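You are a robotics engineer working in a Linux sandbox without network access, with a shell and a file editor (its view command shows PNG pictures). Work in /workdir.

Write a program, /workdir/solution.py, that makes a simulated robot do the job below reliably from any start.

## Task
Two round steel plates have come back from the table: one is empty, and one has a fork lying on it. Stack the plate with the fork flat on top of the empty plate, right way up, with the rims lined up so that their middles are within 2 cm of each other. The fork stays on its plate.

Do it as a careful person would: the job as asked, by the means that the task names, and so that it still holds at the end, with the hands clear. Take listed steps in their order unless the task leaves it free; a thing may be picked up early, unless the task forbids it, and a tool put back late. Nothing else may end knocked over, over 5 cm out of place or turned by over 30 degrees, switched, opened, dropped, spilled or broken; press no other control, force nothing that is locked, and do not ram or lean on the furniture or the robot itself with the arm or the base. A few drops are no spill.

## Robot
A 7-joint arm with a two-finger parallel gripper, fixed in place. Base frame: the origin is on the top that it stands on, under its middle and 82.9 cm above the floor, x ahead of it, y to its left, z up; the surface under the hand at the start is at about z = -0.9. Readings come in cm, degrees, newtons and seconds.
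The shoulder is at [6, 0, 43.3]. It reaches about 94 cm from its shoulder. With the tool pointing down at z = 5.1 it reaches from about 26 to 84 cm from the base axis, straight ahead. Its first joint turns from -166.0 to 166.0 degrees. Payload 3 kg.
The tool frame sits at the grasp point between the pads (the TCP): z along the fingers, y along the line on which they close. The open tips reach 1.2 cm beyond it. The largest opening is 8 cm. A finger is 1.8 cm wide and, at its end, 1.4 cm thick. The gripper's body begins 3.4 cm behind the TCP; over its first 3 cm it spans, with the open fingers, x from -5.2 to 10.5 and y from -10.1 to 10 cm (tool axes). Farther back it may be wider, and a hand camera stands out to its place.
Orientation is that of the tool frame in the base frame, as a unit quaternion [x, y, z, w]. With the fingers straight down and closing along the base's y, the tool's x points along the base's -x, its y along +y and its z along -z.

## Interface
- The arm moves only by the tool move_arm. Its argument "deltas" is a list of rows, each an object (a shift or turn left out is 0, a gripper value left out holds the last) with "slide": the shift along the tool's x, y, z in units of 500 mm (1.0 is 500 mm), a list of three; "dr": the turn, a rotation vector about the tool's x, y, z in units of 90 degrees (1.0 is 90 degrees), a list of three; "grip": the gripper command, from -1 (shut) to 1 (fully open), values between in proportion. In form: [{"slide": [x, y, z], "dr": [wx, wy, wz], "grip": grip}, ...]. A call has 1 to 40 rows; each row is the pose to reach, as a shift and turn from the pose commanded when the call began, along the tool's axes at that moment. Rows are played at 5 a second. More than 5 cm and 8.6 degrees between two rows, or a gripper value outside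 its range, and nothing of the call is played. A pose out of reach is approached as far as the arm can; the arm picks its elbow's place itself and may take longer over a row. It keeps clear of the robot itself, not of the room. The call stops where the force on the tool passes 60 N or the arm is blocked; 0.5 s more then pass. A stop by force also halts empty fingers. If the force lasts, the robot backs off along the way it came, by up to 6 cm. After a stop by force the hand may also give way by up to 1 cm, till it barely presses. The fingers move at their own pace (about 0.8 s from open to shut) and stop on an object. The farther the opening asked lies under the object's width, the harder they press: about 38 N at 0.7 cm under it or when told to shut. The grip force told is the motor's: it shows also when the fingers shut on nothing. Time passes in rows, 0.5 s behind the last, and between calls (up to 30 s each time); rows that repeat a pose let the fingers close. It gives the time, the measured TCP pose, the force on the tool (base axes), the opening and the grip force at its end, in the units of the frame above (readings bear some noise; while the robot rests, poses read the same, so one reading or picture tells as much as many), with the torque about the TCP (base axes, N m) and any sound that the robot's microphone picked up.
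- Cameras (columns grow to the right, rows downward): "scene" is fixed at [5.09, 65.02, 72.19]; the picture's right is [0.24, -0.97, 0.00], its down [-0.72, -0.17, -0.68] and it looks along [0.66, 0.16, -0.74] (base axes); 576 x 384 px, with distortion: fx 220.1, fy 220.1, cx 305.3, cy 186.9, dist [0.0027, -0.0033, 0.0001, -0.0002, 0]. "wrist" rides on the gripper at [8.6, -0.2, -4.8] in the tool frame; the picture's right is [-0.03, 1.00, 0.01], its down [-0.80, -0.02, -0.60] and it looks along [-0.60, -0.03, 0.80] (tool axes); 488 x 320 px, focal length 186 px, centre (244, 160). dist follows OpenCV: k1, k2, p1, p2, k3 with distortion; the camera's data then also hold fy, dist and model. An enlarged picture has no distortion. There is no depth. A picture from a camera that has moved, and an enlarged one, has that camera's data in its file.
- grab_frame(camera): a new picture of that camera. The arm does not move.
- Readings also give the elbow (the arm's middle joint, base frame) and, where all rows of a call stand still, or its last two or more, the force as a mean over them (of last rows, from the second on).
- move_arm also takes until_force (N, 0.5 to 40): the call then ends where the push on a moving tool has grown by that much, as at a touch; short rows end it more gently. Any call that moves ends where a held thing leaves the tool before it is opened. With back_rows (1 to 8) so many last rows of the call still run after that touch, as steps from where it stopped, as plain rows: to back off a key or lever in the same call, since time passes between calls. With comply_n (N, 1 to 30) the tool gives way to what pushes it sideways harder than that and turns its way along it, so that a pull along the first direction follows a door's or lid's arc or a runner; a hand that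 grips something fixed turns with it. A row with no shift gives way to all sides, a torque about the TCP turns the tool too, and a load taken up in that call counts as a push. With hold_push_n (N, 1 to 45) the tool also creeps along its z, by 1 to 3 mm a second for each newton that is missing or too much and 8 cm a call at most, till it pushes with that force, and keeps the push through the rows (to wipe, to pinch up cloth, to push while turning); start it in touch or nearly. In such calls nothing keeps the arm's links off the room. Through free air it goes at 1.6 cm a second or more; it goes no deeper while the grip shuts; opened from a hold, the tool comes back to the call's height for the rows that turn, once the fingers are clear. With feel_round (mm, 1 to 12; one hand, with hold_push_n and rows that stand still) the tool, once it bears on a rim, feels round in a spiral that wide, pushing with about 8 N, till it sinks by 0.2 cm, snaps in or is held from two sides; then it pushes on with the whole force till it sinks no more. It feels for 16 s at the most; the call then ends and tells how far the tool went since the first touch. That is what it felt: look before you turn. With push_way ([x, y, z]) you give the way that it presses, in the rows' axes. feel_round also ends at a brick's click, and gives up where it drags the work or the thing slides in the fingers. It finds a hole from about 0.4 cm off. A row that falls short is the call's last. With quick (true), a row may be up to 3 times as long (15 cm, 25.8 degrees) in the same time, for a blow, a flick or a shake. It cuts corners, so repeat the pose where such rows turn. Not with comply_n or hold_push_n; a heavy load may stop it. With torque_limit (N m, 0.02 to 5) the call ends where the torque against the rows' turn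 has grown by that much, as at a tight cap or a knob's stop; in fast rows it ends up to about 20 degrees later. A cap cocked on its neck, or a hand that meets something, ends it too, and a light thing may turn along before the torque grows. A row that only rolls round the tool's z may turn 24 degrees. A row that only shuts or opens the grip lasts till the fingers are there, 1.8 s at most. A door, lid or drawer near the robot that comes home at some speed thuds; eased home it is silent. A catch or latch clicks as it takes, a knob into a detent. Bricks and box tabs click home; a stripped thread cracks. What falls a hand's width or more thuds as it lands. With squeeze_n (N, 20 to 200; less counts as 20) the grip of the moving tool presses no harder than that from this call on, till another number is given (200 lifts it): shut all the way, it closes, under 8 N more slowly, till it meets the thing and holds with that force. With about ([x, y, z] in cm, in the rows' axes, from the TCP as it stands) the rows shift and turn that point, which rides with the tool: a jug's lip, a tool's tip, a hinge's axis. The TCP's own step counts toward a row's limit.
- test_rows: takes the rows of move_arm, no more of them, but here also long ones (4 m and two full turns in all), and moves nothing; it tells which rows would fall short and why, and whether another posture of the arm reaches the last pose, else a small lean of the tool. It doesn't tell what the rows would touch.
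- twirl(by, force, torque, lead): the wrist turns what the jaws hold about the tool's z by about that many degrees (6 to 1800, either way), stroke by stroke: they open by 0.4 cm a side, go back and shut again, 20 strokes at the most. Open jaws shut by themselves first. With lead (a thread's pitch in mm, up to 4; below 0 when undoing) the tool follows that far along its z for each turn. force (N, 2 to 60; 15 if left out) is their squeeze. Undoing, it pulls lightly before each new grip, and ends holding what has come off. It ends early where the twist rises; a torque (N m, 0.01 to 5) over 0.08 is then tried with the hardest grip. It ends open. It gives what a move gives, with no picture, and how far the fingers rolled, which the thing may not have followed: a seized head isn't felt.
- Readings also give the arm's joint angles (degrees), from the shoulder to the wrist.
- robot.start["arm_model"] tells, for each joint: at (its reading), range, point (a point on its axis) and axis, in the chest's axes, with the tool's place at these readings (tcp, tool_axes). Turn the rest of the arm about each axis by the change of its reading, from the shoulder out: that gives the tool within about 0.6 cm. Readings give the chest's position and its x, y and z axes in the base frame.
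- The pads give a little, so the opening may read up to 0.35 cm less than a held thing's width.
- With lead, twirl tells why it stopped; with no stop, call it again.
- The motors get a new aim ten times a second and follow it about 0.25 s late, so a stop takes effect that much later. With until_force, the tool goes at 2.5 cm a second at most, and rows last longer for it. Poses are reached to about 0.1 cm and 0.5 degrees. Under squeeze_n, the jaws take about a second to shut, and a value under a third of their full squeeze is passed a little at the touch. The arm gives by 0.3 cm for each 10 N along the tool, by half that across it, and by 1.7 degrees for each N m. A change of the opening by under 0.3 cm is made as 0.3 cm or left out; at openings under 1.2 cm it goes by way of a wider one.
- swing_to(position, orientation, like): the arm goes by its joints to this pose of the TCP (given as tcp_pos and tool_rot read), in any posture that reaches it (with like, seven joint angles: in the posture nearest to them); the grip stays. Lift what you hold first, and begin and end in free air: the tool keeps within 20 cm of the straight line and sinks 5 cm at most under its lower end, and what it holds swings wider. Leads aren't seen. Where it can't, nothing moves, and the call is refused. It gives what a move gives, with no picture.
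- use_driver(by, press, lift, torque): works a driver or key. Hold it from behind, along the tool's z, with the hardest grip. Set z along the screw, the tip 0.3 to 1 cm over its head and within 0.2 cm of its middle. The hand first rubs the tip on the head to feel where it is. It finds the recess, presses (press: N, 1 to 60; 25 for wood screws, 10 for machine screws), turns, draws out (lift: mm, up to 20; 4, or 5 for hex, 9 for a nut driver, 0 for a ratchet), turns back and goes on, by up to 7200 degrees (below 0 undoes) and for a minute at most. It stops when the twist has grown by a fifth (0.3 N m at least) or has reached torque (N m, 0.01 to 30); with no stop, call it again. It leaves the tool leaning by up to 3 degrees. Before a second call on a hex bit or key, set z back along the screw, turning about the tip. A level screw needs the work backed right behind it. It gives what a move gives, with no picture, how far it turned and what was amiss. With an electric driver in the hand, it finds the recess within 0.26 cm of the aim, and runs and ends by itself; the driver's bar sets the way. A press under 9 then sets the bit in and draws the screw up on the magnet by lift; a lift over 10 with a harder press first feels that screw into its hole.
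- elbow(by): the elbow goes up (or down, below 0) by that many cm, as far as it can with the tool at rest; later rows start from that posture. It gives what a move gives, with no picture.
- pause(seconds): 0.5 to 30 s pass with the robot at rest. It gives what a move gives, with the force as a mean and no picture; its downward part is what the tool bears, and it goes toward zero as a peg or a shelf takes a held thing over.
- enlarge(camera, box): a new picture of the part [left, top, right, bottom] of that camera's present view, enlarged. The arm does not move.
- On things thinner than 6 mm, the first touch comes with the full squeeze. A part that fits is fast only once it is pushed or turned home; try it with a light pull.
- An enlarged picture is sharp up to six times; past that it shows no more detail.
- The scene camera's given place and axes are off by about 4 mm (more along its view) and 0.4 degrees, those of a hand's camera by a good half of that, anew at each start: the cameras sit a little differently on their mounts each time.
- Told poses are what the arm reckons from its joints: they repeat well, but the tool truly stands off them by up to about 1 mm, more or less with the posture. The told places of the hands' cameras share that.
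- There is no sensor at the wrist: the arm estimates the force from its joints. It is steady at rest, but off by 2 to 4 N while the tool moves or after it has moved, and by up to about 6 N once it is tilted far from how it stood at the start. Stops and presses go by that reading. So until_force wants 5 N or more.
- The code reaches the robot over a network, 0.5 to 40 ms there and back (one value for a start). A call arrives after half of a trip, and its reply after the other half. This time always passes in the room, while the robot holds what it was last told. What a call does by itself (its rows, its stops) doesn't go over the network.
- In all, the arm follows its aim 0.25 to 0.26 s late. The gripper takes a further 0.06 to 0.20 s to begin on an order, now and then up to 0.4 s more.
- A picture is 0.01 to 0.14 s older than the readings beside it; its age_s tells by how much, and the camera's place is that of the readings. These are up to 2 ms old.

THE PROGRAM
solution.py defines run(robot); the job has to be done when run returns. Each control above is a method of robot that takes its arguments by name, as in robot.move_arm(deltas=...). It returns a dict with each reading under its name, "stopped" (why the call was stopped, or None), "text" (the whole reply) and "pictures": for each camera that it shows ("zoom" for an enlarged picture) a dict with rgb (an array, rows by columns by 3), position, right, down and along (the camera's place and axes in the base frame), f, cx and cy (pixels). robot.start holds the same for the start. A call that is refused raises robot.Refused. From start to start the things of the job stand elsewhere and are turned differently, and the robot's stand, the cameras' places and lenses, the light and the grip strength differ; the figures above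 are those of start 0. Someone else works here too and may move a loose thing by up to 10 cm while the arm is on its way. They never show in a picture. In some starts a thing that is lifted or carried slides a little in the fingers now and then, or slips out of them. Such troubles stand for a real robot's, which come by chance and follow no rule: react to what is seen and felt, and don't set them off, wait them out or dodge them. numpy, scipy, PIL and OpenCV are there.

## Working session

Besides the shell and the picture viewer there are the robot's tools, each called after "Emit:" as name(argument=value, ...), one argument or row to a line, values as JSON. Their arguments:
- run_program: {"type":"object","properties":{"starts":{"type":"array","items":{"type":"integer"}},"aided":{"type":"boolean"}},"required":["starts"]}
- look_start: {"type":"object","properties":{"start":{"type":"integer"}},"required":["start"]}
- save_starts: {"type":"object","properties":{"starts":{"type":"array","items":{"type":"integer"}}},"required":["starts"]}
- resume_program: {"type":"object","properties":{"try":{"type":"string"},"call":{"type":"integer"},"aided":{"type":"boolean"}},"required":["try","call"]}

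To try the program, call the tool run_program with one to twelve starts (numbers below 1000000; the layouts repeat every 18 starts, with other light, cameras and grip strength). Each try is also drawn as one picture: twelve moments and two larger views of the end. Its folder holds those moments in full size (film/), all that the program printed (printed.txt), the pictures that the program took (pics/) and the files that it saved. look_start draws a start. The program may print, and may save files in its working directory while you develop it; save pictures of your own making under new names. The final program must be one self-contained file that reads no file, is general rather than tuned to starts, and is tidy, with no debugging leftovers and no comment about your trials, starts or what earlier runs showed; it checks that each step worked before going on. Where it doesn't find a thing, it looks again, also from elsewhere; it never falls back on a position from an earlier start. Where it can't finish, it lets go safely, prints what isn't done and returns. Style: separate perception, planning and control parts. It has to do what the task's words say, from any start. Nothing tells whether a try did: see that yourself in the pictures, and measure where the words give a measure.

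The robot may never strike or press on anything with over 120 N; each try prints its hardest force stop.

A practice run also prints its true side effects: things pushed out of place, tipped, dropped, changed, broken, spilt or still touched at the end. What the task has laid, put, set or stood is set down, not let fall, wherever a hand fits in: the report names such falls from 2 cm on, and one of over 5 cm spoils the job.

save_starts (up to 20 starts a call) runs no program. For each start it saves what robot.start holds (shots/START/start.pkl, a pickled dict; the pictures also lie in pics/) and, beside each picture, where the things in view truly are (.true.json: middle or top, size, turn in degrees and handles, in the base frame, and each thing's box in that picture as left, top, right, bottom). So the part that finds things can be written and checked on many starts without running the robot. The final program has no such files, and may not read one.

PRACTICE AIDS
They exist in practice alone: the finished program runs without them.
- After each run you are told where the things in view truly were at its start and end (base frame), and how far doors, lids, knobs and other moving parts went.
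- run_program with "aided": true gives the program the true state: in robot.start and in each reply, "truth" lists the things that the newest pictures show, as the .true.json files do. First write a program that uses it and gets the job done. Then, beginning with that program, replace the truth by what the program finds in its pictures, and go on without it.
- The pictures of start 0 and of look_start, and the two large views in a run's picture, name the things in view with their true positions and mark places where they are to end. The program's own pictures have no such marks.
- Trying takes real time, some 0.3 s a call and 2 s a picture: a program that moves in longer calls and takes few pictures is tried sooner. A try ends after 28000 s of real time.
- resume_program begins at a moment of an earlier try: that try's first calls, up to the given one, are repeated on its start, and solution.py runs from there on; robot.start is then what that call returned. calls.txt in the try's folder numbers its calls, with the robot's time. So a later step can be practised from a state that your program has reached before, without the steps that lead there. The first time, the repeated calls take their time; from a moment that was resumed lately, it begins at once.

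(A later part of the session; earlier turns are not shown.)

```bash
cd /workdir && wc -l dev/core.py && sed -n 1,420p dev/core.py
```

```text
1241 dev/core.py
"""Stack the steel plate that carries a fork on the empty one.

The plates are found as circles in space whose outlines match the edges in
several pictures; the things around them come from stereo with the hand camera.
The hand pinches the plate's wall, carries it low and level round the clutter,
lines the two rims up by sight, seats the plate by touch and checks the result.

Lengths are in cm and angles in degrees, in the base frame unless said otherwise.
"""
import copy
from collections import namedtuple
from contextlib import suppress
from itertools import product

import cv2
import numpy as np
from scipy import ndimage
from scipy.spatial.transform import Rotation

# The things of the job. The radius and the rim's height only seed the search.
PLATE_RADIUS = 12.5
PLATE_HEIGHT = 2.45
FOOT_INSET = 0.8            # the wall's foot lies this far inside the rim
FLOOR_DEPTH = 2.0           # the floor's edge shows this far under the rim
FLOOR_INSET = 1.1           # and this far inside it
BEAD = 0.08                 # half the thickness of the rim's edge
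RIM_Z = 2.0
FORK_LENGTH = 19.0
FORK_DEPTH = 1.6            # the finger tips go this far under the rim to take the fork's neck

# The grip on the wall.
LEAN = 20.0                 # the tool leans out this far to lie along the wall
PINCH_INSET = 0.25          # the wall's middle lies this far inside the rim
PINCH_DEPTH = 0.45          # of the TCP under the rim
LEAST_DEPTH = -0.45
BOTTOM_DEPTH = 0.74         # here the outer finger, nearly shut, meets the counter
TIP = 1.2                   # the fingers reach this far beyond the TCP
OPENING = 2.2
NARROW_OPENING = 1.25
RELEASE_OPENING = 1.7
WALL_IN_GRIP = (0.1, 0.9)   # openings that mean a wall is between the pads
MOST_SAG = 22.0             # a plate that has turned farther in the fingers needs a new grip
TOUCH = 6.0                 # N

# Heights of the carried plate over where a plate stands on the counter.
LOW_LIFT = 1.9
PASS_LIFT = 4.3
HOVER_LIFT = 3.5
SEAT_LIFT = 1.7

# What counts as done.
FLAT_WITHIN = 3.0
CENTRED_WITHIN = 1.2
FORK_WITHIN = 1.8
ATTEMPTS = 8

# The robot: its mounting slab (lower and upper corner) and its hand (tool frame).
MOUNT = np.array([[-21.0, -15.0, 5.5], [15.5, 22.5, 10.5]])
CAMERA_ON_TOOL = np.array([8.6, 0.0, -4.8])
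BODY_POINTS = np.array(
    [(x, y, -3.4) for x in (-5.2, -1.8, 1.8, 5.2) for y in np.linspace(-10.2, 10.2, 7)]
    + [(x, y, -3.4) for x in (8.0, 11.0) for y in (-2.2, 2.2)]
    + list(product((-7.0, 7.0), (-7.0, 7.0), (-15.0, -24.0))))
HAND_POINTS = np.vstack([BODY_POINTS, (0.0, 2.6, TIP), (0.0, 3.5, -1.0)])
TIP_CORNERS = np.array([(x * 0.9, y * (OPENING / 2 + 1.4), TIP) for x in (-1, 1) for y in (-1, 1)])
TRAVEL_Z = 30.0

UP = np.array([0.0, 0.0, 1.0])


class Setback(Exception):
    """A step did not work; the job goes on from a new look."""


# ---------------------------------------------------------------- geometry

def unit(vectors):
    vectors = np.asarray(vectors, float)
    return vectors / np.maximum(np.linalg.norm(vectors, axis=-1, keepdims=True), 1e-9)


def heading(azimuth):
    angle = np.radians(azimuth)
    return np.stack([np.cos(angle), np.sin(angle), np.zeros_like(angle)], axis=-1)


def azimuth_of(vector):
    return float(np.degrees(np.arctan2(vector[1], vector[0])))


def wrapped(angle):
    return (angle + 180) % 360 - 180


def level_distance(a, b):
    return np.linalg.norm((np.asarray(a) - np.asarray(b))[..., :2], axis=-1)


def turn_about(axis, degrees):
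    return Rotation.from_rotvec(unit(axis) * degrees, degrees=True)


class Pose:
    """Place and orientation of the tool."""

    def __init__(self, position, rotation):
        self.position = np.asarray(position, float)
        self.rotation = rotation

    def to_base(self, points):
        return self.rotation.apply(points) + self.position

    def to_tool(self, points):
        return self.rotation.inv().apply(np.asarray(points) - self.position)

    def shifted(self, shift):
        return Pose(self.position + shift, self.rotation)

    def backed(self, distance):
        return Pose(self.to_base([0.0, 0.0, -distance]), self.rotation)

    def turn_to(self, other):
        return (self.rotation.inv() * other.rotation).as_rotvec(degrees=True)

    def toward(self, other, part):
        turn = Rotation.from_rotvec(self.turn_to(other) * part, degrees=True)
        return Pose(self.position + (other.position - self.position) * part, self.rotation * turn)


class Rim:
    """A circle in space, or many at once: x, y, z, the normal's two slopes, the radius."""

    def __init__(self, numbers):
        self.numbers = np.array(numbers, float)
        self.centre = self.numbers[..., :3]
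        self.radius = self.numbers[..., 5]
        slopes = self.numbers[..., 3:5]
        self.normal = unit(np.concatenate([slopes, np.ones_like(slopes[..., :1])], axis=-1))

    @classmethod
    def of(cls, centre, normal=UP, radius=PLATE_RADIUS):
        centre, normal = np.broadcast_arrays(np.asarray(centre, float), normal)
        radii = np.full(centre.shape[:-1] + (1,), radius)
        return cls(np.concatenate([centre, normal[..., :2] / normal[..., 2:], radii], axis=-1))

    @property
    def tilt(self):
        return np.degrees(np.arccos(self.normal[..., 2]))

    def points(self, angles=np.linspace(0, 2 * np.pi, 120, endpoint=False)):
        first = unit(np.cross([0.0, 1.0, 0.0], self.normal))[..., None, :]
        second = np.cross(self.normal[..., None, :], first)
        ring = first * np.cos(angles)[:, None] + second * np.sin(angles)[:, None]
        return self.centre[..., None, :] + self.radius[..., None, None] * ring

    def shifted(self, shift):
        return Rim.of(self.centre + shift, self.normal, self.radius)

    def lowered(self, depth, inset):
        return Rim.of(self.centre - depth * self.normal, self.normal, self.radius - inset)

    def foot(self):
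        """The circle on which the plate's wall stands."""
        return self.lowered(PLATE_HEIGHT, FOOT_INSET)

    def floor(self):
        """The edge of the plate's floor, as seen from inside."""
        return self.lowered(FLOOR_DEPTH, FLOOR_INSET)


# -------------------------------------------------------------- perception

EDGE = 0.02     # least change of relative brightness per pixel at an edge
FIXED = 0.002   # a spread that holds a figure as it is
BLOOM = 0.75    # pixels by which a bright outline looks too wide

Fit = namedtuple("Fit", "rim score seen")
Fork = namedtuple("Fork", "score middle azimuth")
Plate = namedtuple("Plate", "rim fork")


def sample(image, pixels, mode=cv2.INTER_LINEAR):
    grid = np.clip(pixels, -9, 9999).astype(np.float32).reshape(-1, pixels.shape[-2], 2)
    return cv2.remap(image, grid, None, mode).reshape(pixels.shape[:-1] + image.shape[2:])


class View:
    """A picture with its camera, its edges and the part of it that nothing hides."""

    def __init__(self, picture):
        self.position = np.asarray(picture["position"], float)
        self.axes = np.array([picture[name] for name in ("right", "down", "along")], float)
        self.focal = np.array([picture["f"], picture.get("fy", picture["f"])], float)
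        self.middle = np.array([picture["cx"], picture["cy"]], float) - 0.5
        self.grey = np.asarray(picture["rgb"], np.float32).mean(axis=2)
        if picture.get("dist") is not None:
            lens = np.vstack([np.c_[np.diag(self.focal), self.middle], UP])
            self.grey = cv2.undistort(self.grey, lens, np.asarray(picture["dist"], float))
        smooth = cv2.GaussianBlur(self.grey, (0, 0), 0.8)
        slope = np.dstack([cv2.Scharr(smooth, -1, 1, 0), cv2.Scharr(smooth, -1, 0, 1)]) / 32
        self.slope = slope / (cv2.GaussianBlur(self.grey, (0, 0), 6.0) + 25)[..., None]
        self.usable = np.zeros(self.grey.shape, np.uint8)
        self.usable[2:-2, 2:-2] = 1

    def project(self, points):
        local = (np.asarray(points) - self.position) @ self.axes.T
        return local[..., :2] / np.maximum(local[..., 2:], 0.3) * self.focal + self.middle

    def on_plane(self, pixels, z):
        rays = (pixels - self.middle) / self.focal @ self.axes[:2] + self.axes[2]
        reach = (z - self.position[2]) / np.minimum(rays[..., 2], -1e-3)
        return self.position + rays * reach[..., None]

    def sees(self, pixels):
        return sample(self.usable, pixels, cv2.INTER_NEAREST) > 0

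    def without(self, bodies, margin=0):
        """This view less the pixels that the convex bodies (sets of points) cover."""
        hidden = np.zeros_like(self.usable)
        for points in bodies:
            cv2.fillPoly(hidden, [cv2.convexHull(np.round(self.project(points)).astype(np.int32))], 1)
        view = copy.copy(self)
        view.usable = self.usable * (1 - cv2.dilate(hidden, np.ones((2 * margin + 1,) * 2)))
        return view

    def without_plate(self, rim, margin=3):
        return self.without([np.vstack([rim.points(), rim.foot().points()])], margin)

    def without_hand(self, pose, opening):
        outline = ((1.15, -0.3, 1.45), (1.15, 1.5, 1.45), (1.4, -0.3, -3.4), (1.4, 3.0, -3.4))
        fingers = [[(x * width, side * (opening / 2 + y), z) for x in (-1, 1) for width, y, z in outline]
                   for side in (-1, 1)]
        palm = [(x, y, z) for x in (-2, 2.5) for y in (-10, 10) for z in (-3.5, -6)]
        return self.without([pose.to_base(body) for body in fingers + [palm]])


def rim_outline(view, rim, angles):
    """Pixels on the outer contour of a rim, and the contour's outward normals."""
    points = rim.points(angles)
    along = rim.points(angles + 0.01) - points
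    points = points + BEAD * unit(np.cross(points - view.position, along))
    pixels = view.project(points)
    tangents = unit(view.project(points + along) - pixels)
    normals = np.stack([-tangents[..., 1], tangents[..., 0]], axis=-1)
    return pixels + BLOOM * normals, normals


def spread_angles(view, rim, count):
    """Angles round a rim, denser where it is near the camera."""
    angles = np.linspace(0, 2 * np.pi, 361)
    rays = unit(rim.points(angles) - view.position)
    length = np.r_[0, np.cumsum(np.linalg.norm(np.diff(rays, axis=0), axis=1) ** 0.6)]
    return np.interp(np.linspace(0, length[-1], count, endpoint=False), length, angles)


def trace_edge(view, pixels, normals, window):
    """How far along each normal the picture turns darker, and how clearly (0 to 1)."""
    steps = np.arange(-window - 1, window + 1.01, 0.5)
    lines = pixels[:, None] + normals[:, None] * steps[:, None]
    slope = sample(view.slope, lines, cv2.INTER_CUBIC)
    fall = -(slope * normals[:, None]).sum(axis=-1)
    before, here, after = fall[:, :-2], fall[:, 1:-1], fall[:, 2:]
    peak = (here > before) & (here >= after) & (here > EDGE) & view.sees(lines)[:, 1:-1]
    peak &= here > 0.85 * np.linalg.norm(slope[:, 1:-1], axis=-1)
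    merit = np.where(peak, here * np.exp(-0.7 * (steps[1:-1] / window) ** 2), 0)
    best = np.arange(len(pixels)), merit.argmax(axis=1)
    bend = np.minimum(before[best] - 2 * here[best] + after[best], -1e-6)
    shift = steps[best[1] + 1] + 0.25 * (before[best] - after[best]) / bend
    return shift * peak[best], np.minimum(here[best] / (3 * EDGE), 1) * peak[best]


def judge_rim(views, rim):
    """The share of the rim's visible outline that lies on edges, and the share that is visible."""
    hits, seen = [], []
    for view in views:
        pixels, normals = rim_outline(view, rim, spread_angles(view, rim, 160))
        shift, clarity = trace_edge(view, pixels, normals, 2)
        seen.append(view.sees(pixels))
        hits.append(clarity * np.exp(-0.5 * (shift / 0.8) ** 2) * seen[-1])
    return Fit(rim, np.sum(hits) / max(np.sum(seen), 1), np.mean(seen))


def fit_rim(views, rim, prior, windows=(6, 3, 2, 1.5)):
    """Pull a rim onto the edges near it; prior gives further misfits for rims."""
    nudges = np.vstack([np.zeros(6), np.eye(6) * 1e-4])
    angles = [spread_angles(view, rim, 160) for view in views]
    for window in windows:
        edges = []
        for view, angle in zip(views, angles):
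            pixels, normals = rim_outline(view, rim, angle)
            shift, clarity = trace_edge(view, pixels, normals, window)
            edges.append((pixels + normals * shift[:, None], normals, clarity))
        for scale in (window, window / 2, window / 3):
            nudged = Rim(rim.numbers + nudges)
            misfits = [prior(nudged)]
            for view, angle, (edge, normals, clarity) in zip(views, angles, edges):
                miss = ((rim_outline(view, nudged, angle)[0] - edge) * normals).sum(axis=-1)
                misfits.append(miss * np.sqrt(clarity) / (1 + (miss[0] / scale) ** 2))
            misfits = np.hstack(misfits)
            step = np.linalg.lstsq((misfits[1:] - misfits[0]).T / 1e-4, misfits[0], rcond=None)[0]
            rim = Rim(rim.numbers - step)
    return judge_rim(views, rim)


def near(rim, place, height, tilt, radius):
    """A prior that keeps a rim near this one, within about the given spreads."""
    spread = np.array([place, place, height, np.radians(tilt), np.radians(tilt), radius])
    return lambda rims: (rims.numbers - rim.numbers) / spread


def rough_scores(view, rims):
    """How well each of many rims runs along edges, forgiving a few pixels."""
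    size = np.linalg.norm(view.slope, axis=2)
    gain = view.usable / np.maximum(size, 3 * EDGE)
    layers = []
    for way in heading(np.arange(12) * 30.0)[:, :2].astype(np.float32):
        fall = np.maximum(-view.slope @ way - 0.8 * size, 0) * gain
        layers.append(cv2.GaussianBlur(cv2.dilate(fall, np.ones((3, 3))), (0, 0), 2.0) * view.usable)
    pixels, normals = rim_outline(view, rims, spread_angles(view, Rim(rims.numbers.mean(axis=0)), 90))
    ways = np.round(np.arctan2(normals[..., 1], normals[..., 0]) * 6 / np.pi).astype(int) % 12
    pixels = np.clip(np.round(pixels), 0, np.array(view.grey.shape[::-1]) - 1).astype(int)
    return np.array(layers)[ways, pixels[..., 1], pixels[..., 0]].mean(axis=-1)


def likely_fits(views, guesses, prior):
    """The fits that grow from the most promising of many guesses."""
    scores = sum(rough_scores(view, guesses) for view in views)
    return [fit_rim(views, Rim(guesses.numbers[k]), prior) for k in np.argsort(-scores)[:10]]


def fits_near(views, rim, place, height, tilt, radius):
    """Likely fits within about the given spreads of this rim."""
    spread = np.array([place, place, height, np.radians(tilt), np.radians(tilt), radius])
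    scatter = np.random.default_rng(0).normal(size=(2000, 6)) * np.linspace(0, 1.3, 2000)[:, None] ** 0.5
    return likely_fits(views, Rim(rim.numbers + scatter * spread), near(rim, place, height, tilt, radius))


def search_near(views, rim, *spreads):
    return max(fits_near(views, rim, *spreads), key=lambda fit: fit.score * fit.seen)


def spot_rims(view, z=RIM_Z):
    """Level, bright, plate-sized circles in one picture, the clearest first."""
    slope = (view.slope * 1000).astype(np.int16)
    edges = cv2.Canny(slope[..., 0].copy(), slope[..., 1].copy(), 30, 70, L2gradient=True)
    rows, columns = np.nonzero(edges * view.usable)
    pixels = np.c_[columns, rows].astype(float)
    points = view.on_plane(pixels, z)
    ahead = view.on_plane(pixels + unit(view.slope[rows, columns])[:, ::-1] * [0.1, -0.1], z)
    middles = points + PLATE_RADIUS * np.cross(unit(ahead - points), UP)
    bins = np.arange(-120.5, 121)
    votes = np.histogram2d(middles[:, 0], middles[:, 1], [bins, bins],
                           weights=np.linalg.norm(points - view.position, axis=1))[0]
    votes = ndimage.gaussian_filter(votes, 1.0) - ndimage.gaussian_filter(votes, 3.0)
    peaks = np.argwhere((votes == ndimage.maximum_filter(votes, 5)) & (votes > 0))
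    guesses = [Rim.of([*(bins[peak] + 0.5), z]) for peak in peaks[np.argsort(-votes[tuple(peaks.T)])[:10]]]
    fits = [fit_rim([view], guess, near(guess, 2, 0.5, 0.6, 0.1)) for guess in guesses]
    return sorted((fit for fit in fits if fit.seen > 0.3), key=lambda fit: -fit.score)


def agreed_places(views):
    """Places where two viewpoints agree on a plate, and those that one alone suggests."""
    sightings = [(view, fit.rim.centre) for view in reversed(views)
                 for fit in spot_rims(view) if fit.score > 0.65]
    agreed, suggested = [], []
    for view, place in sightings:
        backed = any(level_distance(place, other) < 3 and np.linalg.norm(view.position - witness.position) > 10
                     for witness, other in sightings)
        places = agreed if backed else suggested
        if all(level_distance(place, known) > PLATE_RADIUS for known in places):
            places.append(place)
    return agreed, suggested


def plate_likeness(views, fit):
    """A rim's score, raised where a floor shows under it; this tells a rim from the floor's own edge."""
    floor = fit.rim.floor()
    return fit.score + 0.7 * fit_rim(views, floor, near(floor, 0.02, 0.1, 0.1, 0.1), windows=(2, 1.5)).score


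def could_be_plate(fit):
    rim = fit.rim
    return (fit.score > 0.5 and fit.seen > 0.25 and abs(rim.radius / PLATE_RADIUS - 1) < 0.13 and rim.tilt < 18
            and -3 < rim.centre[2] - RIM_Z < 6 and np.linalg.norm(rim.centre) < 110)


def search_plate(views, rim, place, height, tilt, radius):
    """The most plate-like rim within about the given spreads of this one, sought by itself and by its floor."""
    fits = fits_near(views, rim, place, height, tilt, radius)
    floors = fits + fits_near(views, rim.floor(), place, height, tilt, max(radius, 0.1))
    for floor in sorted(floors, key=lambda fit: -fit.score)[:5]:
        outer = floor.rim.lowered(-FLOOR_DEPTH, -FLOOR_INSET)
        outer = Rim.of(outer.centre, outer.normal, np.clip(outer.radius, rim.radius - 5 * radius, rim.radius + 5 * radius))
        fits.append(fit_rim(views, outer, near(outer, 0.05, 0.2, 0.2, radius), windows=(2, 2, 1.5)))
    return max(fits, key=lambda fit: plate_likeness(views, fit) * np.sqrt(fit.seen))


def measure_plates(views, expected, radius_spread):
    """Up to two plates in these views, with what shows of a fork on each."""
    seeds = list(expected)
    for view in views:
        for fit in spot_rims(view)[:3]:
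            if fit.score > 0.35 and all(level_distance(fit.rim.centre, seed.centre) > 1.5 for seed in seeds):
                seeds.append(Rim.of(fit.rim.centre, UP, expected[0].radius))
    fits = [search_plate(views, seed, 0.8, 0.8, 4, radius_spread) for seed in seeds]
    rims, rest = [], views
    while len(rims) < 2:
        good = [fit for fit in fits if could_be_plate(fit) and plate_likeness(rest, fit) > 0.8]
        if not good:
            break
        rims.append(max(good, key=lambda fit: plate_likeness(rest, fit) * np.sqrt(fit.seen)).rim)
        rest = [view.without_plate(rims[-1]) for view in rest]
        fits = [fit_rim(rest, fit.rim, near(fit.rim, 1, 1, 4, radius_spread), windows=(3, 2, 1.5)) for fit in fits
                if level_distance(fit.rim.centre, rims[-1].centre) > 3]
    plates = []
    for rim in sorted(rims, key=lambda rim: -rim.centre[2]):
        plates.append(Plate(rim, find_fork(views, rim)))
        views = [view.without_plate(rim) for view in views]
    return plates
```

```bash
cd /workdir && sed -n '421,$p' dev/core.py | head -c 29000
```

```text
def find_fork(views, rim):
    """The fork-long streak of fine detail on a plate that stays put between views."""
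    cell, half = 0.2, 60
    x, y = np.meshgrid(*[np.arange(-half, half + 1) * cell] * 2)
    slopes = rim.numbers[3:5]
    floor = rim.centre + np.dstack([x, y, -0.6 * FLOOR_DEPTH - x * slopes[0] - y * slopes[1]])
    layers = []
    for view in views:
        pixels = view.project(floor)
        patch = cv2.GaussianBlur(np.log(sample(view.grey, pixels) + 20), (0, 0), 0.8)
        brush = cv2.getStructuringElement(cv2.MORPH_ELLIPSE, (9, 9))
        detail = cv2.morphologyEx(patch, cv2.MORPH_CLOSE, brush) - cv2.morphologyEx(patch, cv2.MORPH_OPEN, brush)
        inside = level_distance(view.on_plane(pixels, rim.centre[2]), rim.centre) < rim.radius - 1.5
        inside &= level_distance(view.on_plane(pixels, rim.foot().centre[2]), rim.centre) < rim.radius - 2.2
        layers.append(cv2.dilate(np.minimum(detail / 0.15, 1) * inside * view.sees(pixels), np.ones((3, 3))))
    detail = np.median(layers, axis=0).astype(np.float32)
    forks = []
    for azimuth in range(0, 180, 3):
        turned = cv2.warpAffine(detail, cv2.getRotationMatrix2D((half, half), azimuth, 1), detail.shape)
        streaks = cv2.blur(turned, (int(FORK_LENGTH / cell) | 1, 3), borderType=cv2.BORDER_CONSTANT)
        streaks = streaks - np.maximum(np.roll(streaks, 11, axis=0), np.roll(streaks, -11, axis=0))
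        across, along = (np.array(np.unravel_index(streaks.argmax(), streaks.shape)) - half) * cell
        forks.append(Fork(streaks.max(), rim.centre + heading(azimuth) * along + heading(azimuth + 90) * across, azimuth))
    return max(forks, key=lambda fork: fork.score)


def shows_fork(plate):
    return plate.fork.score > 0.25


def fork_offset(plate):
    return level_distance(plate.fork.middle, plate.rim.centre)


def measure_held(view, pose, expected):
    """The rim of the plate in the fingers, which may have turned or slid from where it is expected."""
    count = 6000
    scatter = np.random.default_rng(0).normal(size=(count, 6)) * np.linspace(0, 1.3, count)[:, None]
    turns = Rotation.from_rotvec(scatter[:, :3] * [5, 5, 9], degrees=True)
    pinch = pose.to_base(scatter[:, 3:] * [0, 0.2, 0.4])
    guesses = Rim.of(pinch + turns.apply(expected.centre - pose.position), turns.apply(expected.normal), expected.radius)

    def pinch_on(rims):
        offset = pose.position - rims.centre
        height = (offset * rims.normal).sum(axis=-1)
        across = np.linalg.norm(offset - height[..., None] * rims.normal, axis=-1) - np.tan(np.radians(LEAN)) * height
        return np.stack([rims.radius, across, height], axis=-1)

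    def between_pads(rims):
        return (pinch_on(rims) - pinch_on(expected)) / [FIXED, 0.12, 0.25]

    fits = [fit_rim([view], expected, between_pads, windows=(2, 1.5))]
    for most in (count // 4, count):
        fits += likely_fits([view], Rim(guesses.numbers[:most]), between_pads)
    return max(fits, key=lambda fit: fit.score - 0.01 * np.sum(between_pads(fit.rim) ** 2))


def measure_lower(views, upper, expected, place):
    """The rim of the plate that shows from under the upper one."""
    return search_near([view.without_plate(upper, 2) for view in views], expected, place, 0.02, FIXED, FIXED)


def has_moved(view, rim):
    """Whether this picture shows the plate clearly elsewhere than it was."""
    fits = [fit for fit in spot_rims(view, rim.centre[2]) if level_distance(fit.rim.centre, rim.centre) < 14]
    return bool(fits) and fits[0].score > 0.55 and level_distance(fits[0].rim.centre, rim.centre) > 3


def sweep_heights(view, others):
    """The height of what each pixel shows, from matching patches in other views; NaN where unsure."""
    def average(image):
        return cv2.blur(image, (7, 7))

    size = view.grey.shape[::-1]
    corners = np.float32([[0.3, 0.1], [0.7, 0.1], [0.7, 0.5], [0.3, 0.5]]) * np.float32(size)
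    levels = view.position[2] - 1 / np.linspace(1 / 400, 1 / 15, 110)
    own = cv2.GaussianBlur(np.sqrt(view.grey), (0, 0), 0.7)
    mean = average(own)
    variance = average(own * own) - mean * mean
    match = np.zeros((len(levels),) + own.shape, np.float32)
    for other in others:
        image = cv2.GaussianBlur(np.sqrt(other.grey), (0, 0), 0.7)
        for k, z in enumerate(levels):
            warp = cv2.getPerspectiveTransform(np.float32(other.project(view.on_plane(corners, z))), corners)
            moved = cv2.warpPerspective(image, warp, size)
            seen = cv2.warpPerspective(other.usable, warp, size, flags=cv2.INTER_NEAREST)
            moved_mean = average(moved)
            shared = average(own * moved) - mean * moved_mean
            alike = 2 * shared / (variance + average(moved * moved) - moved_mean ** 2 + 0.02)
            match[k] += np.where(seen, alike, 0.5) / len(others)
    best, top = match.argmax(axis=0), match.max(axis=0)
    rival = np.where(abs(np.arange(len(levels))[:, None, None] - best) > 4, match, -1).max(axis=0)
    return np.where((top > 0.6) & (top - rival > 0.1) & (view.usable > 0), levels[best], np.nan)


def map_surroundings(views, place, rims, counter_z):
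    """Points on the bare counter round a place, and on the edges of the things there other than the plates."""
    heights = [sweep_heights(view, [other for other in views if other is not view]) for view in views]
    counter, things = [], []
    for view, height in zip(views, heights):
        for rim in rims:
            view = view.without_plate(rim)
        rows, columns = np.nonzero((height > counter_z - 1) & (view.usable > 0))
        points = view.on_plane(np.c_[columns, rows], height[rows, columns])
        votes = sum(abs(ndimage.map_coordinates(other_height, other.project(points).T[::-1], order=0, cval=np.nan)
                        - points[:, 2]) < 0.8 for other, other_height in zip(views, heights))
        slope = (view.slope * 1000).astype(np.int16)
        edges = cv2.Canny(slope[..., 0].copy(), slope[..., 1].copy(), 50, 90, L2gradient=True)[rows, columns] > 0
        sure = (votes >= 2) & (level_distance(points, place) < 42)
        counter.append(points[sure & (points[:, 2] < counter_z + 0.8)])
        things.append(points[sure & (points[:, 2] > counter_z + 1.7) & edges])
    return without_strays(np.vstack(counter), 40), without_strays(np.vstack(things), 8)


def without_strays(points, least):
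    """The points that have at least so many points within a cm or two."""
    points = points[np.abs(points).max(axis=1, initial=0) < 130]
    if not len(points):
        return points
    cells = tuple(np.round(points - points.min(axis=0)).astype(int).T)
    counts = np.zeros(np.max(cells, axis=1) + 1, np.float32)
    np.add.at(counts, cells, 1)
    return points[27 * ndimage.uniform_filter(counts, 3, mode="constant")[cells] > least - 0.5]


# ---------------------------------------------------------------- planning

class Space:
    """How far places are from the things on the counter, and from the counter's edge."""

    def __init__(self, counter, things, rims, counter_z):
        centres = np.array([rim.centre for rim in rims])
        self.origin = np.r_[centres[:, :2].min(axis=0) - 45, counter_z]
        shape = np.r_[np.ptp(centres[:, :2], axis=0) + 90, 36].astype(int)
        for rim in rims:
            own = (level_distance(things, rim.centre) < rim.radius + 1.8) & (things[:, 2] < rim.centre[2] + 0.9)
            things = things[~own]
        cells = np.round(things - self.origin).astype(int)
        cells = cells[((cells[:, :2] >= 0) & (cells[:, :2] < shape[:2])).all(axis=1)]
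        tops = np.full(shape[:2], -1)
        np.maximum.at(tops, (cells[:, 0], cells[:, 1]), cells[:, 2])
        tops[tops > 12] = shape[2]      # the tops of tall things are not seen well
        grid = np.moveaxis(np.indices(shape), 0, -1) + self.origin
        solid = (np.arange(shape[2]) <= tops[..., None]) | ((grid >= MOUNT[0]) & (grid <= MOUNT[1])).all(axis=-1)
        self.distances = ndimage.distance_transform_edt(~solid)
        borne = np.vstack([counter] + [Rim.of(rim.centre, UP, rim.radius / 2).points() for rim in rims])
        top = np.zeros(shape[:2], np.uint8)
        cv2.fillPoly(top, [cv2.convexHull(np.round(borne - self.origin)[:, [1, 0]].astype(np.int32, order="C"))], 1)
        self.insets = ndimage.distance_transform_edt(top) - ndimage.distance_transform_edt(1 - top)

    def clearance(self, points):
        return ndimage.map_coordinates(self.distances, np.moveaxis(points - self.origin, -1, 0), order=1, mode="nearest")

    def inset(self, points):
        return ndimage.map_coordinates(self.insets, np.moveaxis(points - self.origin, -1, 0)[:2], order=1, mode="nearest")


class Reach:
    """How far the arm has to stretch for a pose."""

    def __init__(self, start):
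        model = start["arm_model"]
        shoulder, elbow, wrist, flange = np.array(model["point"])[[1, 3, 5, 6]]
        axis = unit(model["axis"][6])
        self.shoulder = np.array(start["chest position"]) + shoulder @ np.array(start["chest axes"])
        self.longest = np.linalg.norm(elbow - shoulder) + np.linalg.norm(wrist - elbow)
        self.hand_length = abs((np.array(model["tcp"]) - wrist) @ axis)
        self.wrist_offset = np.linalg.norm(np.cross(flange - wrist, axis))

    def bearing(self, point):
        return azimuth_of(point - self.shoulder)

    def strain(self, pose):
        """Zero in the middle of the range, growing steeply toward a straight or a folded arm."""
        x, y, z = pose.to_tool(self.shoulder)
        stretch = np.hypot(np.hypot(x, y) - self.wrist_offset, z + self.hand_length)
        return shortfall(self.longest - stretch, 5) * 12 + shortfall(stretch - 22, 16) * 12


def shortfall(values, wanted):
    """Zero for values that are large enough, one for zero, and more below it."""
    return np.maximum(1 - np.asarray(values) / wanted, 0) ** 2


class Hold:
    """How the plate sits in the hand."""

    def __init__(self, pose, rim):
        self.radius = rim.radius
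        self.centre = pose.to_tool(rim.centre)
        self.normal = pose.rotation.inv().apply(rim.normal)
        self.sag = np.degrees(np.arccos(-self.normal[2])) - LEAN
        levelled = turn_about(np.cross(rim.normal, UP), rim.tilt) * pose.rotation
        self.level_rotation = turn_about(UP, -azimuth_of(-levelled.apply(self.centre))) * levelled

    @classmethod
    def by_wall(cls, radius, depth=PINCH_DEPTH):
        """The hold in which the pads lie flat on the wall."""
        rim = Rim.of(np.zeros(3), UP, radius)
        return cls(pinch_pose(rim, 0.0, depth), rim)

    def rim(self, pose):
        return Rim.of(pose.to_base(self.centre), pose.rotation.apply(self.normal), self.radius)

    def pose(self, centre, side, dip=0.0):
        """The pose for the rim's middle here, the hand at azimuth side, the far edge down by dip."""
        rotation = turn_about(UP, side) * turn_about([0, -1, 0], dip) * self.level_rotation
        return Pose(centre - rotation.apply(self.centre), rotation)


def look_pose(reach, bearing, out, aside, pitch):
    """The hand camera high over the counter, its axis about pitch ahead of straight down."""
    rotation = turn_about(UP, bearing) * turn_about([0, 1, 0], 213 - pitch)
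    camera = np.r_[reach.shoulder[:2], 38] + heading(bearing) * out + heading(bearing + 90) * aside
    return Pose(camera - rotation.apply(CAMERA_ON_TOOL), rotation)


def survey_poses(reach, place):
    """Three poses from which the hand camera sees a plate and what is round it."""
    distance = level_distance(place, reach.shoulder)
    out = np.clip(distance - 16, 32, 58)
    pitch = np.degrees(np.arctan2(distance - out, 36)) + 8
    return [look_pose(reach, reach.bearing(place), out + ahead, aside, pitch)
            for ahead, aside in ((-3, -4), (3, 0), (-3, 5))]


def overhead_way(reach, begin, end):
    """Poses that lead up, round the shoulder above everything on the counter, and to the end."""
    first, last = (pose.shifted(UP * max(TRAVEL_Z - pose.position[2], 0)) for pose in (begin, end))
    nearest = min(level_distance(pose.position, reach.shoulder) for pose in (first, last))
    way = []
    for part in np.linspace(0, 1, 9):
        pose = first.toward(last, part)
        too_near = max(nearest - level_distance(pose.position, reach.shoulder), 0)
        way.append(pose.shifted(heading(reach.bearing(pose.position)) * too_near))
    return way + [end]


def pinch_pose(rim, side, depth=PINCH_DEPTH):
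    """The fingers astride the wall at this azimuth, the hand's body clear of the counter."""
    outward = unit(heading(side) - (heading(side) @ rim.normal) * rim.normal)
    lean = np.radians(min(LEAN, LEAN + 3 + np.degrees(np.arcsin(outward[2]))))
    z = -rim.normal * np.cos(lean) - outward * np.sin(lean)
    y = outward * np.cos(lean) - rim.normal * np.sin(lean)
    position = rim.centre + outward * (rim.radius - PINCH_INSET) + z * depth
    return Pose(position, Rotation.from_matrix(np.c_[np.cross(y, z), y, z]))


def pinch_depth(rim, side, other):
    """How deep the fingers can go at this azimuth without meeting the other plate or the counter."""
    pose = pinch_pose(rim, side, 0)
    x, y, z = pose.to_tool(other.points()).T
    under = (abs(x) < 1.5) & (y > -0.4) & (y < OPENING / 2 + 1.8)
    depth = min(PINCH_DEPTH, z[under].min(initial=np.inf) - TIP - 0.2)
    if lies_on(rim, other):
        depth = min(depth, pose.to_base(TIP_CORNERS)[:, 2].min() - other.foot().centre[2] - 0.3)
    return depth


def open_sides(reach, place):
    """Azimuths round a plate between which the wrist can roll without meeting its stop."""
    return reach.bearing(place) + np.arange(0.0, 271.0, 5.0)


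def side_cost(space, reach, pose):
    """How cramped or strained the hand is at a pose and on the way down to it."""
    points = pose.to_base(HAND_POINTS) + np.arange(0, TRAVEL_Z, 3)[:, None, None] * UP
    return 20 * shortfall(space.clearance(points).min(), 5) + reach.strain(pose)


def plan_sides(space, reach, plate, target, last_facing):
    """Pairs of azimuths at which to take the plate and to set it down, the best first.

    Pads that face the way they faced before turn the plate least as they close.
    """
    picks, puts = open_sides(reach, plate.rim.centre), open_sides(reach, target.centre)
    seated = Rim.of(target.centre + SEAT_LIFT * UP, UP, plate.rim.radius)
    put_costs = np.array([side_cost(space, reach, pinch_pose(seated, side)) for side in puts])
    fork = plate.fork.middle + np.linspace(-0.55, 0.55, 23)[:, None] * FORK_LENGTH * heading(plate.fork.azimuth)
    options = []
    for side in picks:
        depth = pinch_depth(plate.rim, side, target)
        pose = pinch_pose(plate.rim, side, depth)
        from_fork = level_distance(fork, pose.to_base([0, -1.8, TIP])).min()
        cost = side_cost(space, reach, pose) + 15 * shortfall(from_fork - 2, 4) + 8 * (PINCH_DEPTH - depth)
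        if last_facing is not None:
            cost += min(abs(wrapped(side - last_facing)) / 8, 1.5)
        totals = put_costs + ((puts - side) / 45) ** 2
        if depth >= LEAST_DEPTH and max(cost, put_costs[totals.argmin()]) < 15:
            options.append((cost + totals.min(), side, puts[totals.argmin()]))
    return [(pick, put) for _, pick, put in sorted(options)]


def carry_height(centres, target, lift):
    """The carried rim's height: low over the counter, clear of the other plate when near it."""
    gap = level_distance(centres, target.centre) - 2 * target.radius
    return target.centre[2] + np.interp(gap, [3, 8], [max(lift, PASS_LIFT), lift])


def plan_route(space, hold, start, target, sides):
    """Stations (rim's middle, hand's azimuth) of a smooth way to above the target.

    The way stays over the counter and goes round things rather than over them,
    so that a plate that slips has little way to fall.
    """
    span = level_distance(start, target.centre)
    pulls = np.vstack([heading(np.arange(0, 360, 30.0) + azimuth_of(target.centre - start)) * span * size
                       for size in (0.25, 0.5)])
    t = np.linspace(0, 1, 21)[:, None]
    routes = ((1 - t) ** 3 * start + 3 * t * (1 - t) ** 2 * (start + pulls[:, None, None])
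              + 3 * t ** 2 * (1 - t) * (target.centre + pulls[None, :, None]) + t ** 3 * target.centre)
    routes = routes.reshape(-1, len(t), 3)
    steps = np.diff(routes[..., :2], axis=1)
    way_costs = (0.05 * np.linalg.norm(steps, axis=2).sum(axis=1) + 0.3 * (np.diff(steps, axis=1) ** 2).sum(axis=(1, 2))
                 + 10 * shortfall(space.inset(routes), 9).sum(axis=1))
    rim = Rim.of(np.zeros(3), UP, hold.radius)
    foot = rim.foot().points()[::4]
    plate = np.vstack([rim.points()[::4], foot, foot[::2] * [0.65, 0.65, 1], foot[::5] * [0.3, 0.3, 1]])
    options = []
    for lift in (LOW_LIFT, PASS_LIFT, 7.0, 12.0):
        routes[..., 2] = np.maximum(carry_height(routes, target, lift), start[2])
        plate_gaps = space.clearance(routes[:, :, None] + plate).min(axis=2)
        for pace in (1.0, 0.6, 1.8):
            azimuths = sides[0] + (sides[1] - sides[0]) * t[:, 0] ** pace
            hands = np.array([hold.pose(np.zeros(3), side).to_base(HAND_POINTS) for side in azimuths])
            hand_gaps = space.clearance(routes[:, :, None] + hands).min(axis=2)
            costs = way_costs + 4 * (shortfall(plate_gaps, 4) + shortfall(hand_gaps, 4)).sum(axis=1)
            gaps = np.minimum(plate_gaps, hand_gaps)
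            costs[gaps.min(axis=1) < min(1.2, gaps[0, 0] - 0.3, gaps[0, -1] - 0.3)] = np.inf
            if np.isfinite(costs.min()):
                options.append((costs.min() + 0.2 * abs(pace - 1), routes[costs.argmin()].copy(), azimuths))
        if options:
            _, centres, azimuths = min(options, key=lambda option: option[0])
            return list(zip(centres, azimuths))
    raise Setback("there is no clear way to the empty plate")


def clear_of_counter(pose, target):
    """The pose, turned upright about the TCP as far as it takes to keep the hand's body off the counter."""
    for turn in range(30):
        upright = Pose(pose.position, pose.rotation * turn_about([-1, 0, 0], turn))
        if upright.to_base(BODY_POINTS)[:, 2].min() > target.foot().centre[2] + 0.6:
            break
    return upright


def resting_pose(pose, held, target):
    """The pose straight below this one at which the held plate's near edge is borne."""
    apart = level_distance(held.centre, target.centre)
    lift = np.interp(apart, [0.5, 1.5, target.radius - 1, target.radius + 1], [SEAT_LIFT, PLATE_HEIGHT, PLATE_HEIGHT, 0])
    return clear_of_counter(pose.shifted((target.centre[2] + lift - PINCH_DEPTH - pose.position[2]) * UP), target)


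def seating_poses(hold, target, side):
    """Far edge into the lower plate first, so that the walls line up, then level and down."""
    steps = ((0.7, 1.7, 3.0), (0.7, 0.8, 3.0), (0.0, 0.55, 3.0), (-0.1, 0.35, 1.0), (0.0, 0.2, 0.0), (0.0, -0.05, 0.0))
    poses = [hold.pose(target.centre + heading(side) * back + UP * (SEAT_LIFT + height), side, dip)
             for back, height, dip in steps]
    return [clear_of_counter(pose, target) for pose in poses]


def plan_fork_slides(space, reach, plate, offset):
    """Pairs of poses, the best first, that slide the fork by its neck to this far from the plate's middle."""
    rim, fork = plate
    outward = (fork.middle - rim.centre) * [1, 1, 0]
    shift = unit(outward) * offset - outward
    sides = open_sides(reach, rim.centre)
    options = []
    for side, tip, roll in product((fork.azimuth - 90, fork.azimuth + 90), range(-24, 25, 6), range(-12, 13, 4)):
        rotation = Rotation.from_euler("ZYX", [side - 90, 180 + tip, roll], degrees=True)
        position = fork.middle - rotation.apply([0, 0, TIP])
        position[2] = rim.centre[2] - FORK_DEPTH - rotation.apply(TIP_CORNERS)[:, 2].min()
        ends = [Pose(position, rotation), Pose(position + shift, rotation)]
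        cost = max(side_cost(space, reach, end) for end in ends) + (tip / 15) ** 2 + (roll / 6) ** 2
        clear_of_rim = ends[0].to_base(BODY_POINTS)[:, 2].min() > rim.centre[2] + 0.6
        if cost < 15 and clear_of_rim and (side - sides[0]) % 360 <= sides[-1] - sides[0]:
            options.append((cost, ends))
    return [ends for _, ends in sorted(options, key=lambda option: option[0])]


def lies_on(upper, lower):
    return upper.centre[2] - lower.centre[2] > 0.5 and level_distance(upper.centre, lower.centre) < 2 * lower.radius


def covers(upper, lower):
    return level_distance(upper.centre, lower.centre) < 2


def is_stacked(upper, lower):
    return (lies_on(upper, lower) and upper.centre[2] - lower.centre[2] < PLATE_HEIGHT + 0.5
            and upper.tilt < FLAT_WITHIN and level_distance(upper.centre, lower.centre) < CENTRED_WITHIN)


# ----------------------------------------------------------------- control

class Arm:
    """The robot's moves and cameras, in poses of the base frame."""

    def __init__(self, robot):
        self.robot = robot
        self.state = robot.start
        self.camera_error = 0.0     # how far along the fingers the hand camera sits from its told place

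    @property
    def pose(self):
        return Pose(self.state["tcp_pos"], Rotation.from_quat(self.state["tool_rot"]))

    @property
    def grips_wall(self):
        return WALL_IN_GRIP[0] < self.state["opening"] < WALL_IN_GRIP[1]

    def look(self, camera="wrist"):
        view = View(self.robot.grab_frame(camera=camera)["pictures"][camera])
        if camera != "wrist":
            return view
        view.position = view.position + self.pose.rotation.apply([0, 0, self.camera_error])
        return view.without_hand(self.pose, self.state["opening"])

    def rows(self, poses):
        here = self.pose
        return [{"slide": (here.to_tool(pose.position) / 50).tolist(), "dr": (here.turn_to(pose) / 90).tolist()}
                for pose in poses]

    def can_reach(self, poses):
        return "every row is in reach" in self.robot.test_rows(deltas=self.rows(poses))["text"]

    def move(self, poses, step=4.0, turn=7.0, **options):
        """Go through the poses, easing in and out, by at most step and turn a row.

        Returns why the robot stopped on the way, or None.
        """
        poses = [self.pose] + list(poses)
        lengths = [max(np.linalg.norm(b.position - a.position) / step, np.linalg.norm(a.turn_to(b)) / turn, 1e-3)
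                   for a, b in zip(poses, poses[1:])]
        marks = np.r_[0, np.cumsum(lengths)]
        count = int(np.ceil(marks[-1])) + 2
        speeds = np.minimum(np.minimum(np.arange(1, count + 1), np.arange(count, 0, -1)), 3)
        way = []
        for place in np.interp(np.cumsum(speeds) / speeds.sum() * marks[-1], marks, np.arange(len(poses))):
            k = min(int(place), len(poses) - 2)
            way.append(poses[k].toward(poses[k + 1], place - k))
        for first in range(0, len(way), 40):
            self.state = self.robot.move_arm(deltas=self.rows(way[first:first + 40]), **options)
            if self.state["stopped"]:
                return self.state["stopped"]
        return None

    def go(self, poses, step=4.0, turn=7.0):
        """A move through free air, which has to arrive."""
        stopped = self.move(poses, step, turn)
        if stopped or np.linalg.norm(self.pose.position - poses[-1].position) > 1.5:
            raise Setback(f"the arm did not arrive ({stopped or 'out of reach'})")

    def feel(self, poses):
        """A slow move that ends at a touch; tells whether there was one."""
        return bool(self.move(poses, step=0.3, turn=1.0, until_force=TOUCH))

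    def probe(self, pose):
        """Feel toward the pose until it is reached or two touches agree, since the force reading drifts."""
        touches = []
        while len(touches) < 4 and self.feel([pose]):
            touches.append(self.pose.position)
            if len(touches) > 1 and np.linalg.norm(touches[-1] - touches[-2]) < 0.1:
                return True
        return False

    def set_opening(self, width):
        self.state = self.robot.move_arm(deltas=[{"grip": width / 4 - 1}])

    def release(self):
        """Open in two steps, so that the leaning outer finger does not come to bear on what is under it."""
        self.set_opening(self.state["opening"] + 0.5)
        self.move([self.pose.backed(0.3)])
        self.set_opening(RELEASE_OPENING)

    def raise_elbow(self):
        with suppress(self.robot.Refused):
            self.state = self.robot.elbow(by=30)


class Job:
    """The steps of the job, each of which checks what it did."""

    def __init__(self, robot):
        self.robot = robot
        self.arm = Arm(robot)
        self.reach = Reach(robot.start)
        self.plate = None           # the plate with the fork
        self.target = None          # the empty plate's rim
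        self.space = None
        self.hold = None
        self.trail = []             # the stations that the held plate has passed
        self.pick_side = self.put_side = None
        self.last_facing = None     # the azimuth that the pads faced when they last let go
        self.radius_spread = 0.3
        self.depth_doubt = 1.0      # how much deeper than it looks the counter may be
        self.fork_home = None       # how far from its plate's middle the fork lay at first
        self.fork_slides_left = 3

    def run(self):
        for _ in range(ATTEMPTS):
            try:
                self.stack()
                self.report()
                return
            except (Setback, self.robot.Refused) as setback:
                print(f"Setback: {setback}.")
                with suppress(self.robot.Refused):
                    self.let_go()
        print("Not done: the plate with the fork is not stacked flat on the empty plate.")

    def stack(self):
        """Do what is left of the job, from wherever the plates lie now."""
        self.survey()
        if covers(self.plate.rim, self.target):
            self.inspect()
        elif not lies_on(self.plate.rim, self.target) and self.slide_fork_back():
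            self.survey()
        if not is_stacked(self.plate.rim, self.target):
            self.choose_sides()
            self.pick()
            self.carry()
            self.line_up()
            self.seat()
            self.inspect()
        while is_stacked(self.plate.rim, self.target) and self.slide_fork_back():
            self.inspect()
        if not is_stacked(self.plate.rim, self.target):
            raise Setback("the plate does not lie flat and centred")

    def report(self):
        apart = level_distance(self.plate.rim.centre, self.target.centre)
        print(f"The plates are stacked: middles {apart:.1f} cm apart, tilt {self.plate.rim.tilt:.1f} degrees.")
        if not shows_fork(self.plate):
            print("Not done: the fork is not seen on its plate.")
        elif self.fork_has_slid():
            print("The fork is on its plate, but has slid toward the wall.")

    def travel(self, pose):
        self.arm.go(overhead_way(self.reach, self.arm.pose, pose))

    def locate(self):
        """Rough rims of both plates, looking from further places until two views agree on each."""
        views = [self.arm.look("scene"), self.arm.look()]
        agreed, suggested = agreed_places(views)
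        bearing = self.reach.bearing((agreed + suggested + [self.arm.pose.position])[0])
        for turn in (0, 22, -22, 44, -44, 66, -66):
            if len(agreed) >= 2:
                break
            self.travel(look_pose(self.reach, np.clip(bearing + turn, -60, 90), 28, 0, 25))
            views += [self.arm.look("scene"), self.arm.look()]
            agreed, _ = agreed_places(views)
        if len(agreed) < 2:
            raise Setback("two plates are not in sight")
        return [Rim.of(place) for place in agreed[:2]]

    def survey(self):
        """Measure both plates and map what stands round them."""
        self.arm.set_opening(8.0)
        if not (self.plate and self.look_over([self.plate.rim, self.target])) and not self.look_over(self.locate()):
            raise Setback("a plate with a fork and an empty plate are not both seen clearly")
        if self.fork_home is None:
            self.fork_home = fork_offset(self.plate)

    def look_over(self, expected):
        """Look down on each expected plate; tells whether both plates were made out."""
        sightings, looks = [], []
        for aim in sorted(expected, key=lambda rim: -level_distance(rim.centre, self.reach.shoulder)):
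            views = []
            for pose in survey_poses(self.reach, aim.centre):
                self.travel(pose)
                views.append(self.arm.look())
            self.arm.raise_elbow()
            found = measure_plates(views, expected, self.radius_spread)
            looks.append((views, aim.centre, [plate.rim for plate in found]))
            sightings += [(level_distance(plate.rim.centre, aim.centre), plate) for plate in found]
        plate
```

```bash
cd /workdir && cat dev/x2.py; echo ------; cat dev/weak.py; echo -----; cat dev/drop.py; ls runs | tail -20
```

```text
def _run(robot):
    job=Job(robot); arm=job.arm
    arm.camera_error=0.33; job.depth_doubt=0; job.radius_spread=FIXED; job.put_side=166.; job.fork_home=0.3
    job.target=Rim.of([75.8,49.8,2.42],UP,12.53); job.plate=Plate(job.target.shifted(1.7*UP),None)
    job.survey(); job.inspect(); print(_err(job.plate.rim,'a'))
    job.choose_sides()
    global PINCH_DEPTH
    PINCH_DEPTH=0.25
    job.pick()
    for f in (9,15,25):
        job.check_hold(); held=job.hold.rim(arm.pose)
        side=azimuth_of(arm.pose.position-held.centre)
        s=arm.move(seating_poses(job.hold,job.target,side)[-2:],step=0.3,turn=1.0,until_force=f)
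        print(f,bool(s),arm.state['tcp_pos'],arm.state['wrist_force'],arm.state['opening'],_tr())
    arm.release(); arm.go([arm.pose.backed(4)],step=0.8); job.inspect(); print(_tr())
------
_so = Arm.set_opening
def _weak(self, width):
    self.state = self.robot.move_arm(deltas=[{"grip": width / 4 - 1}], squeeze_n=20)
Arm.set_opening = _weak
-----

_bring = Job.bring
_DROPS = {}
def _dropping(self, stations, step=2.0):
    if 'D' not in _DROPS:
        _DROPS['D'] = np.random.default_rng(int(self.robot.start['pictures']['scene']['rgb'].sum())).uniform(*_RANGE)
    d = [level_distance(c, self.target.centre) for c, _ in stations]
    if not _DROPS.get('done') and len(stations) > 1 and min(d) < _DROPS['D']:
        _DROPS['done'] = True
        k = [x < _DROPS['D'] for x in d].index(True)
        last = stations[k]
        if k: u = (d[k - 1] - _DROPS['D']) / (d[k - 1] - d[k]); last = (stations[k - 1][0] * (1 - u) + stations[k][0] * u, stations[k][1])
        _bring(self, stations[:k] + [last], step)
        self.arm.set_opening(1.3); self.arm.set_opening(0)
        print('DROP %.1f' % _DROPS['D'], _tr(), self.arm.state['opening'])
        return _bring(self, stations[k:] if self.arm.grips_wall else [last], step)
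    return _bring(self, stations, step)
Job.bring = _dropping
014_start118
014_start123
015_start108
015_start110
015_start118
015_start123
016_start1
016_start121
016_start2
017_start36
017_start39
017_start40
017_start41
017_start42
017_start43
018_start118
018_start32
019_start118
019_start123
019_start36
```

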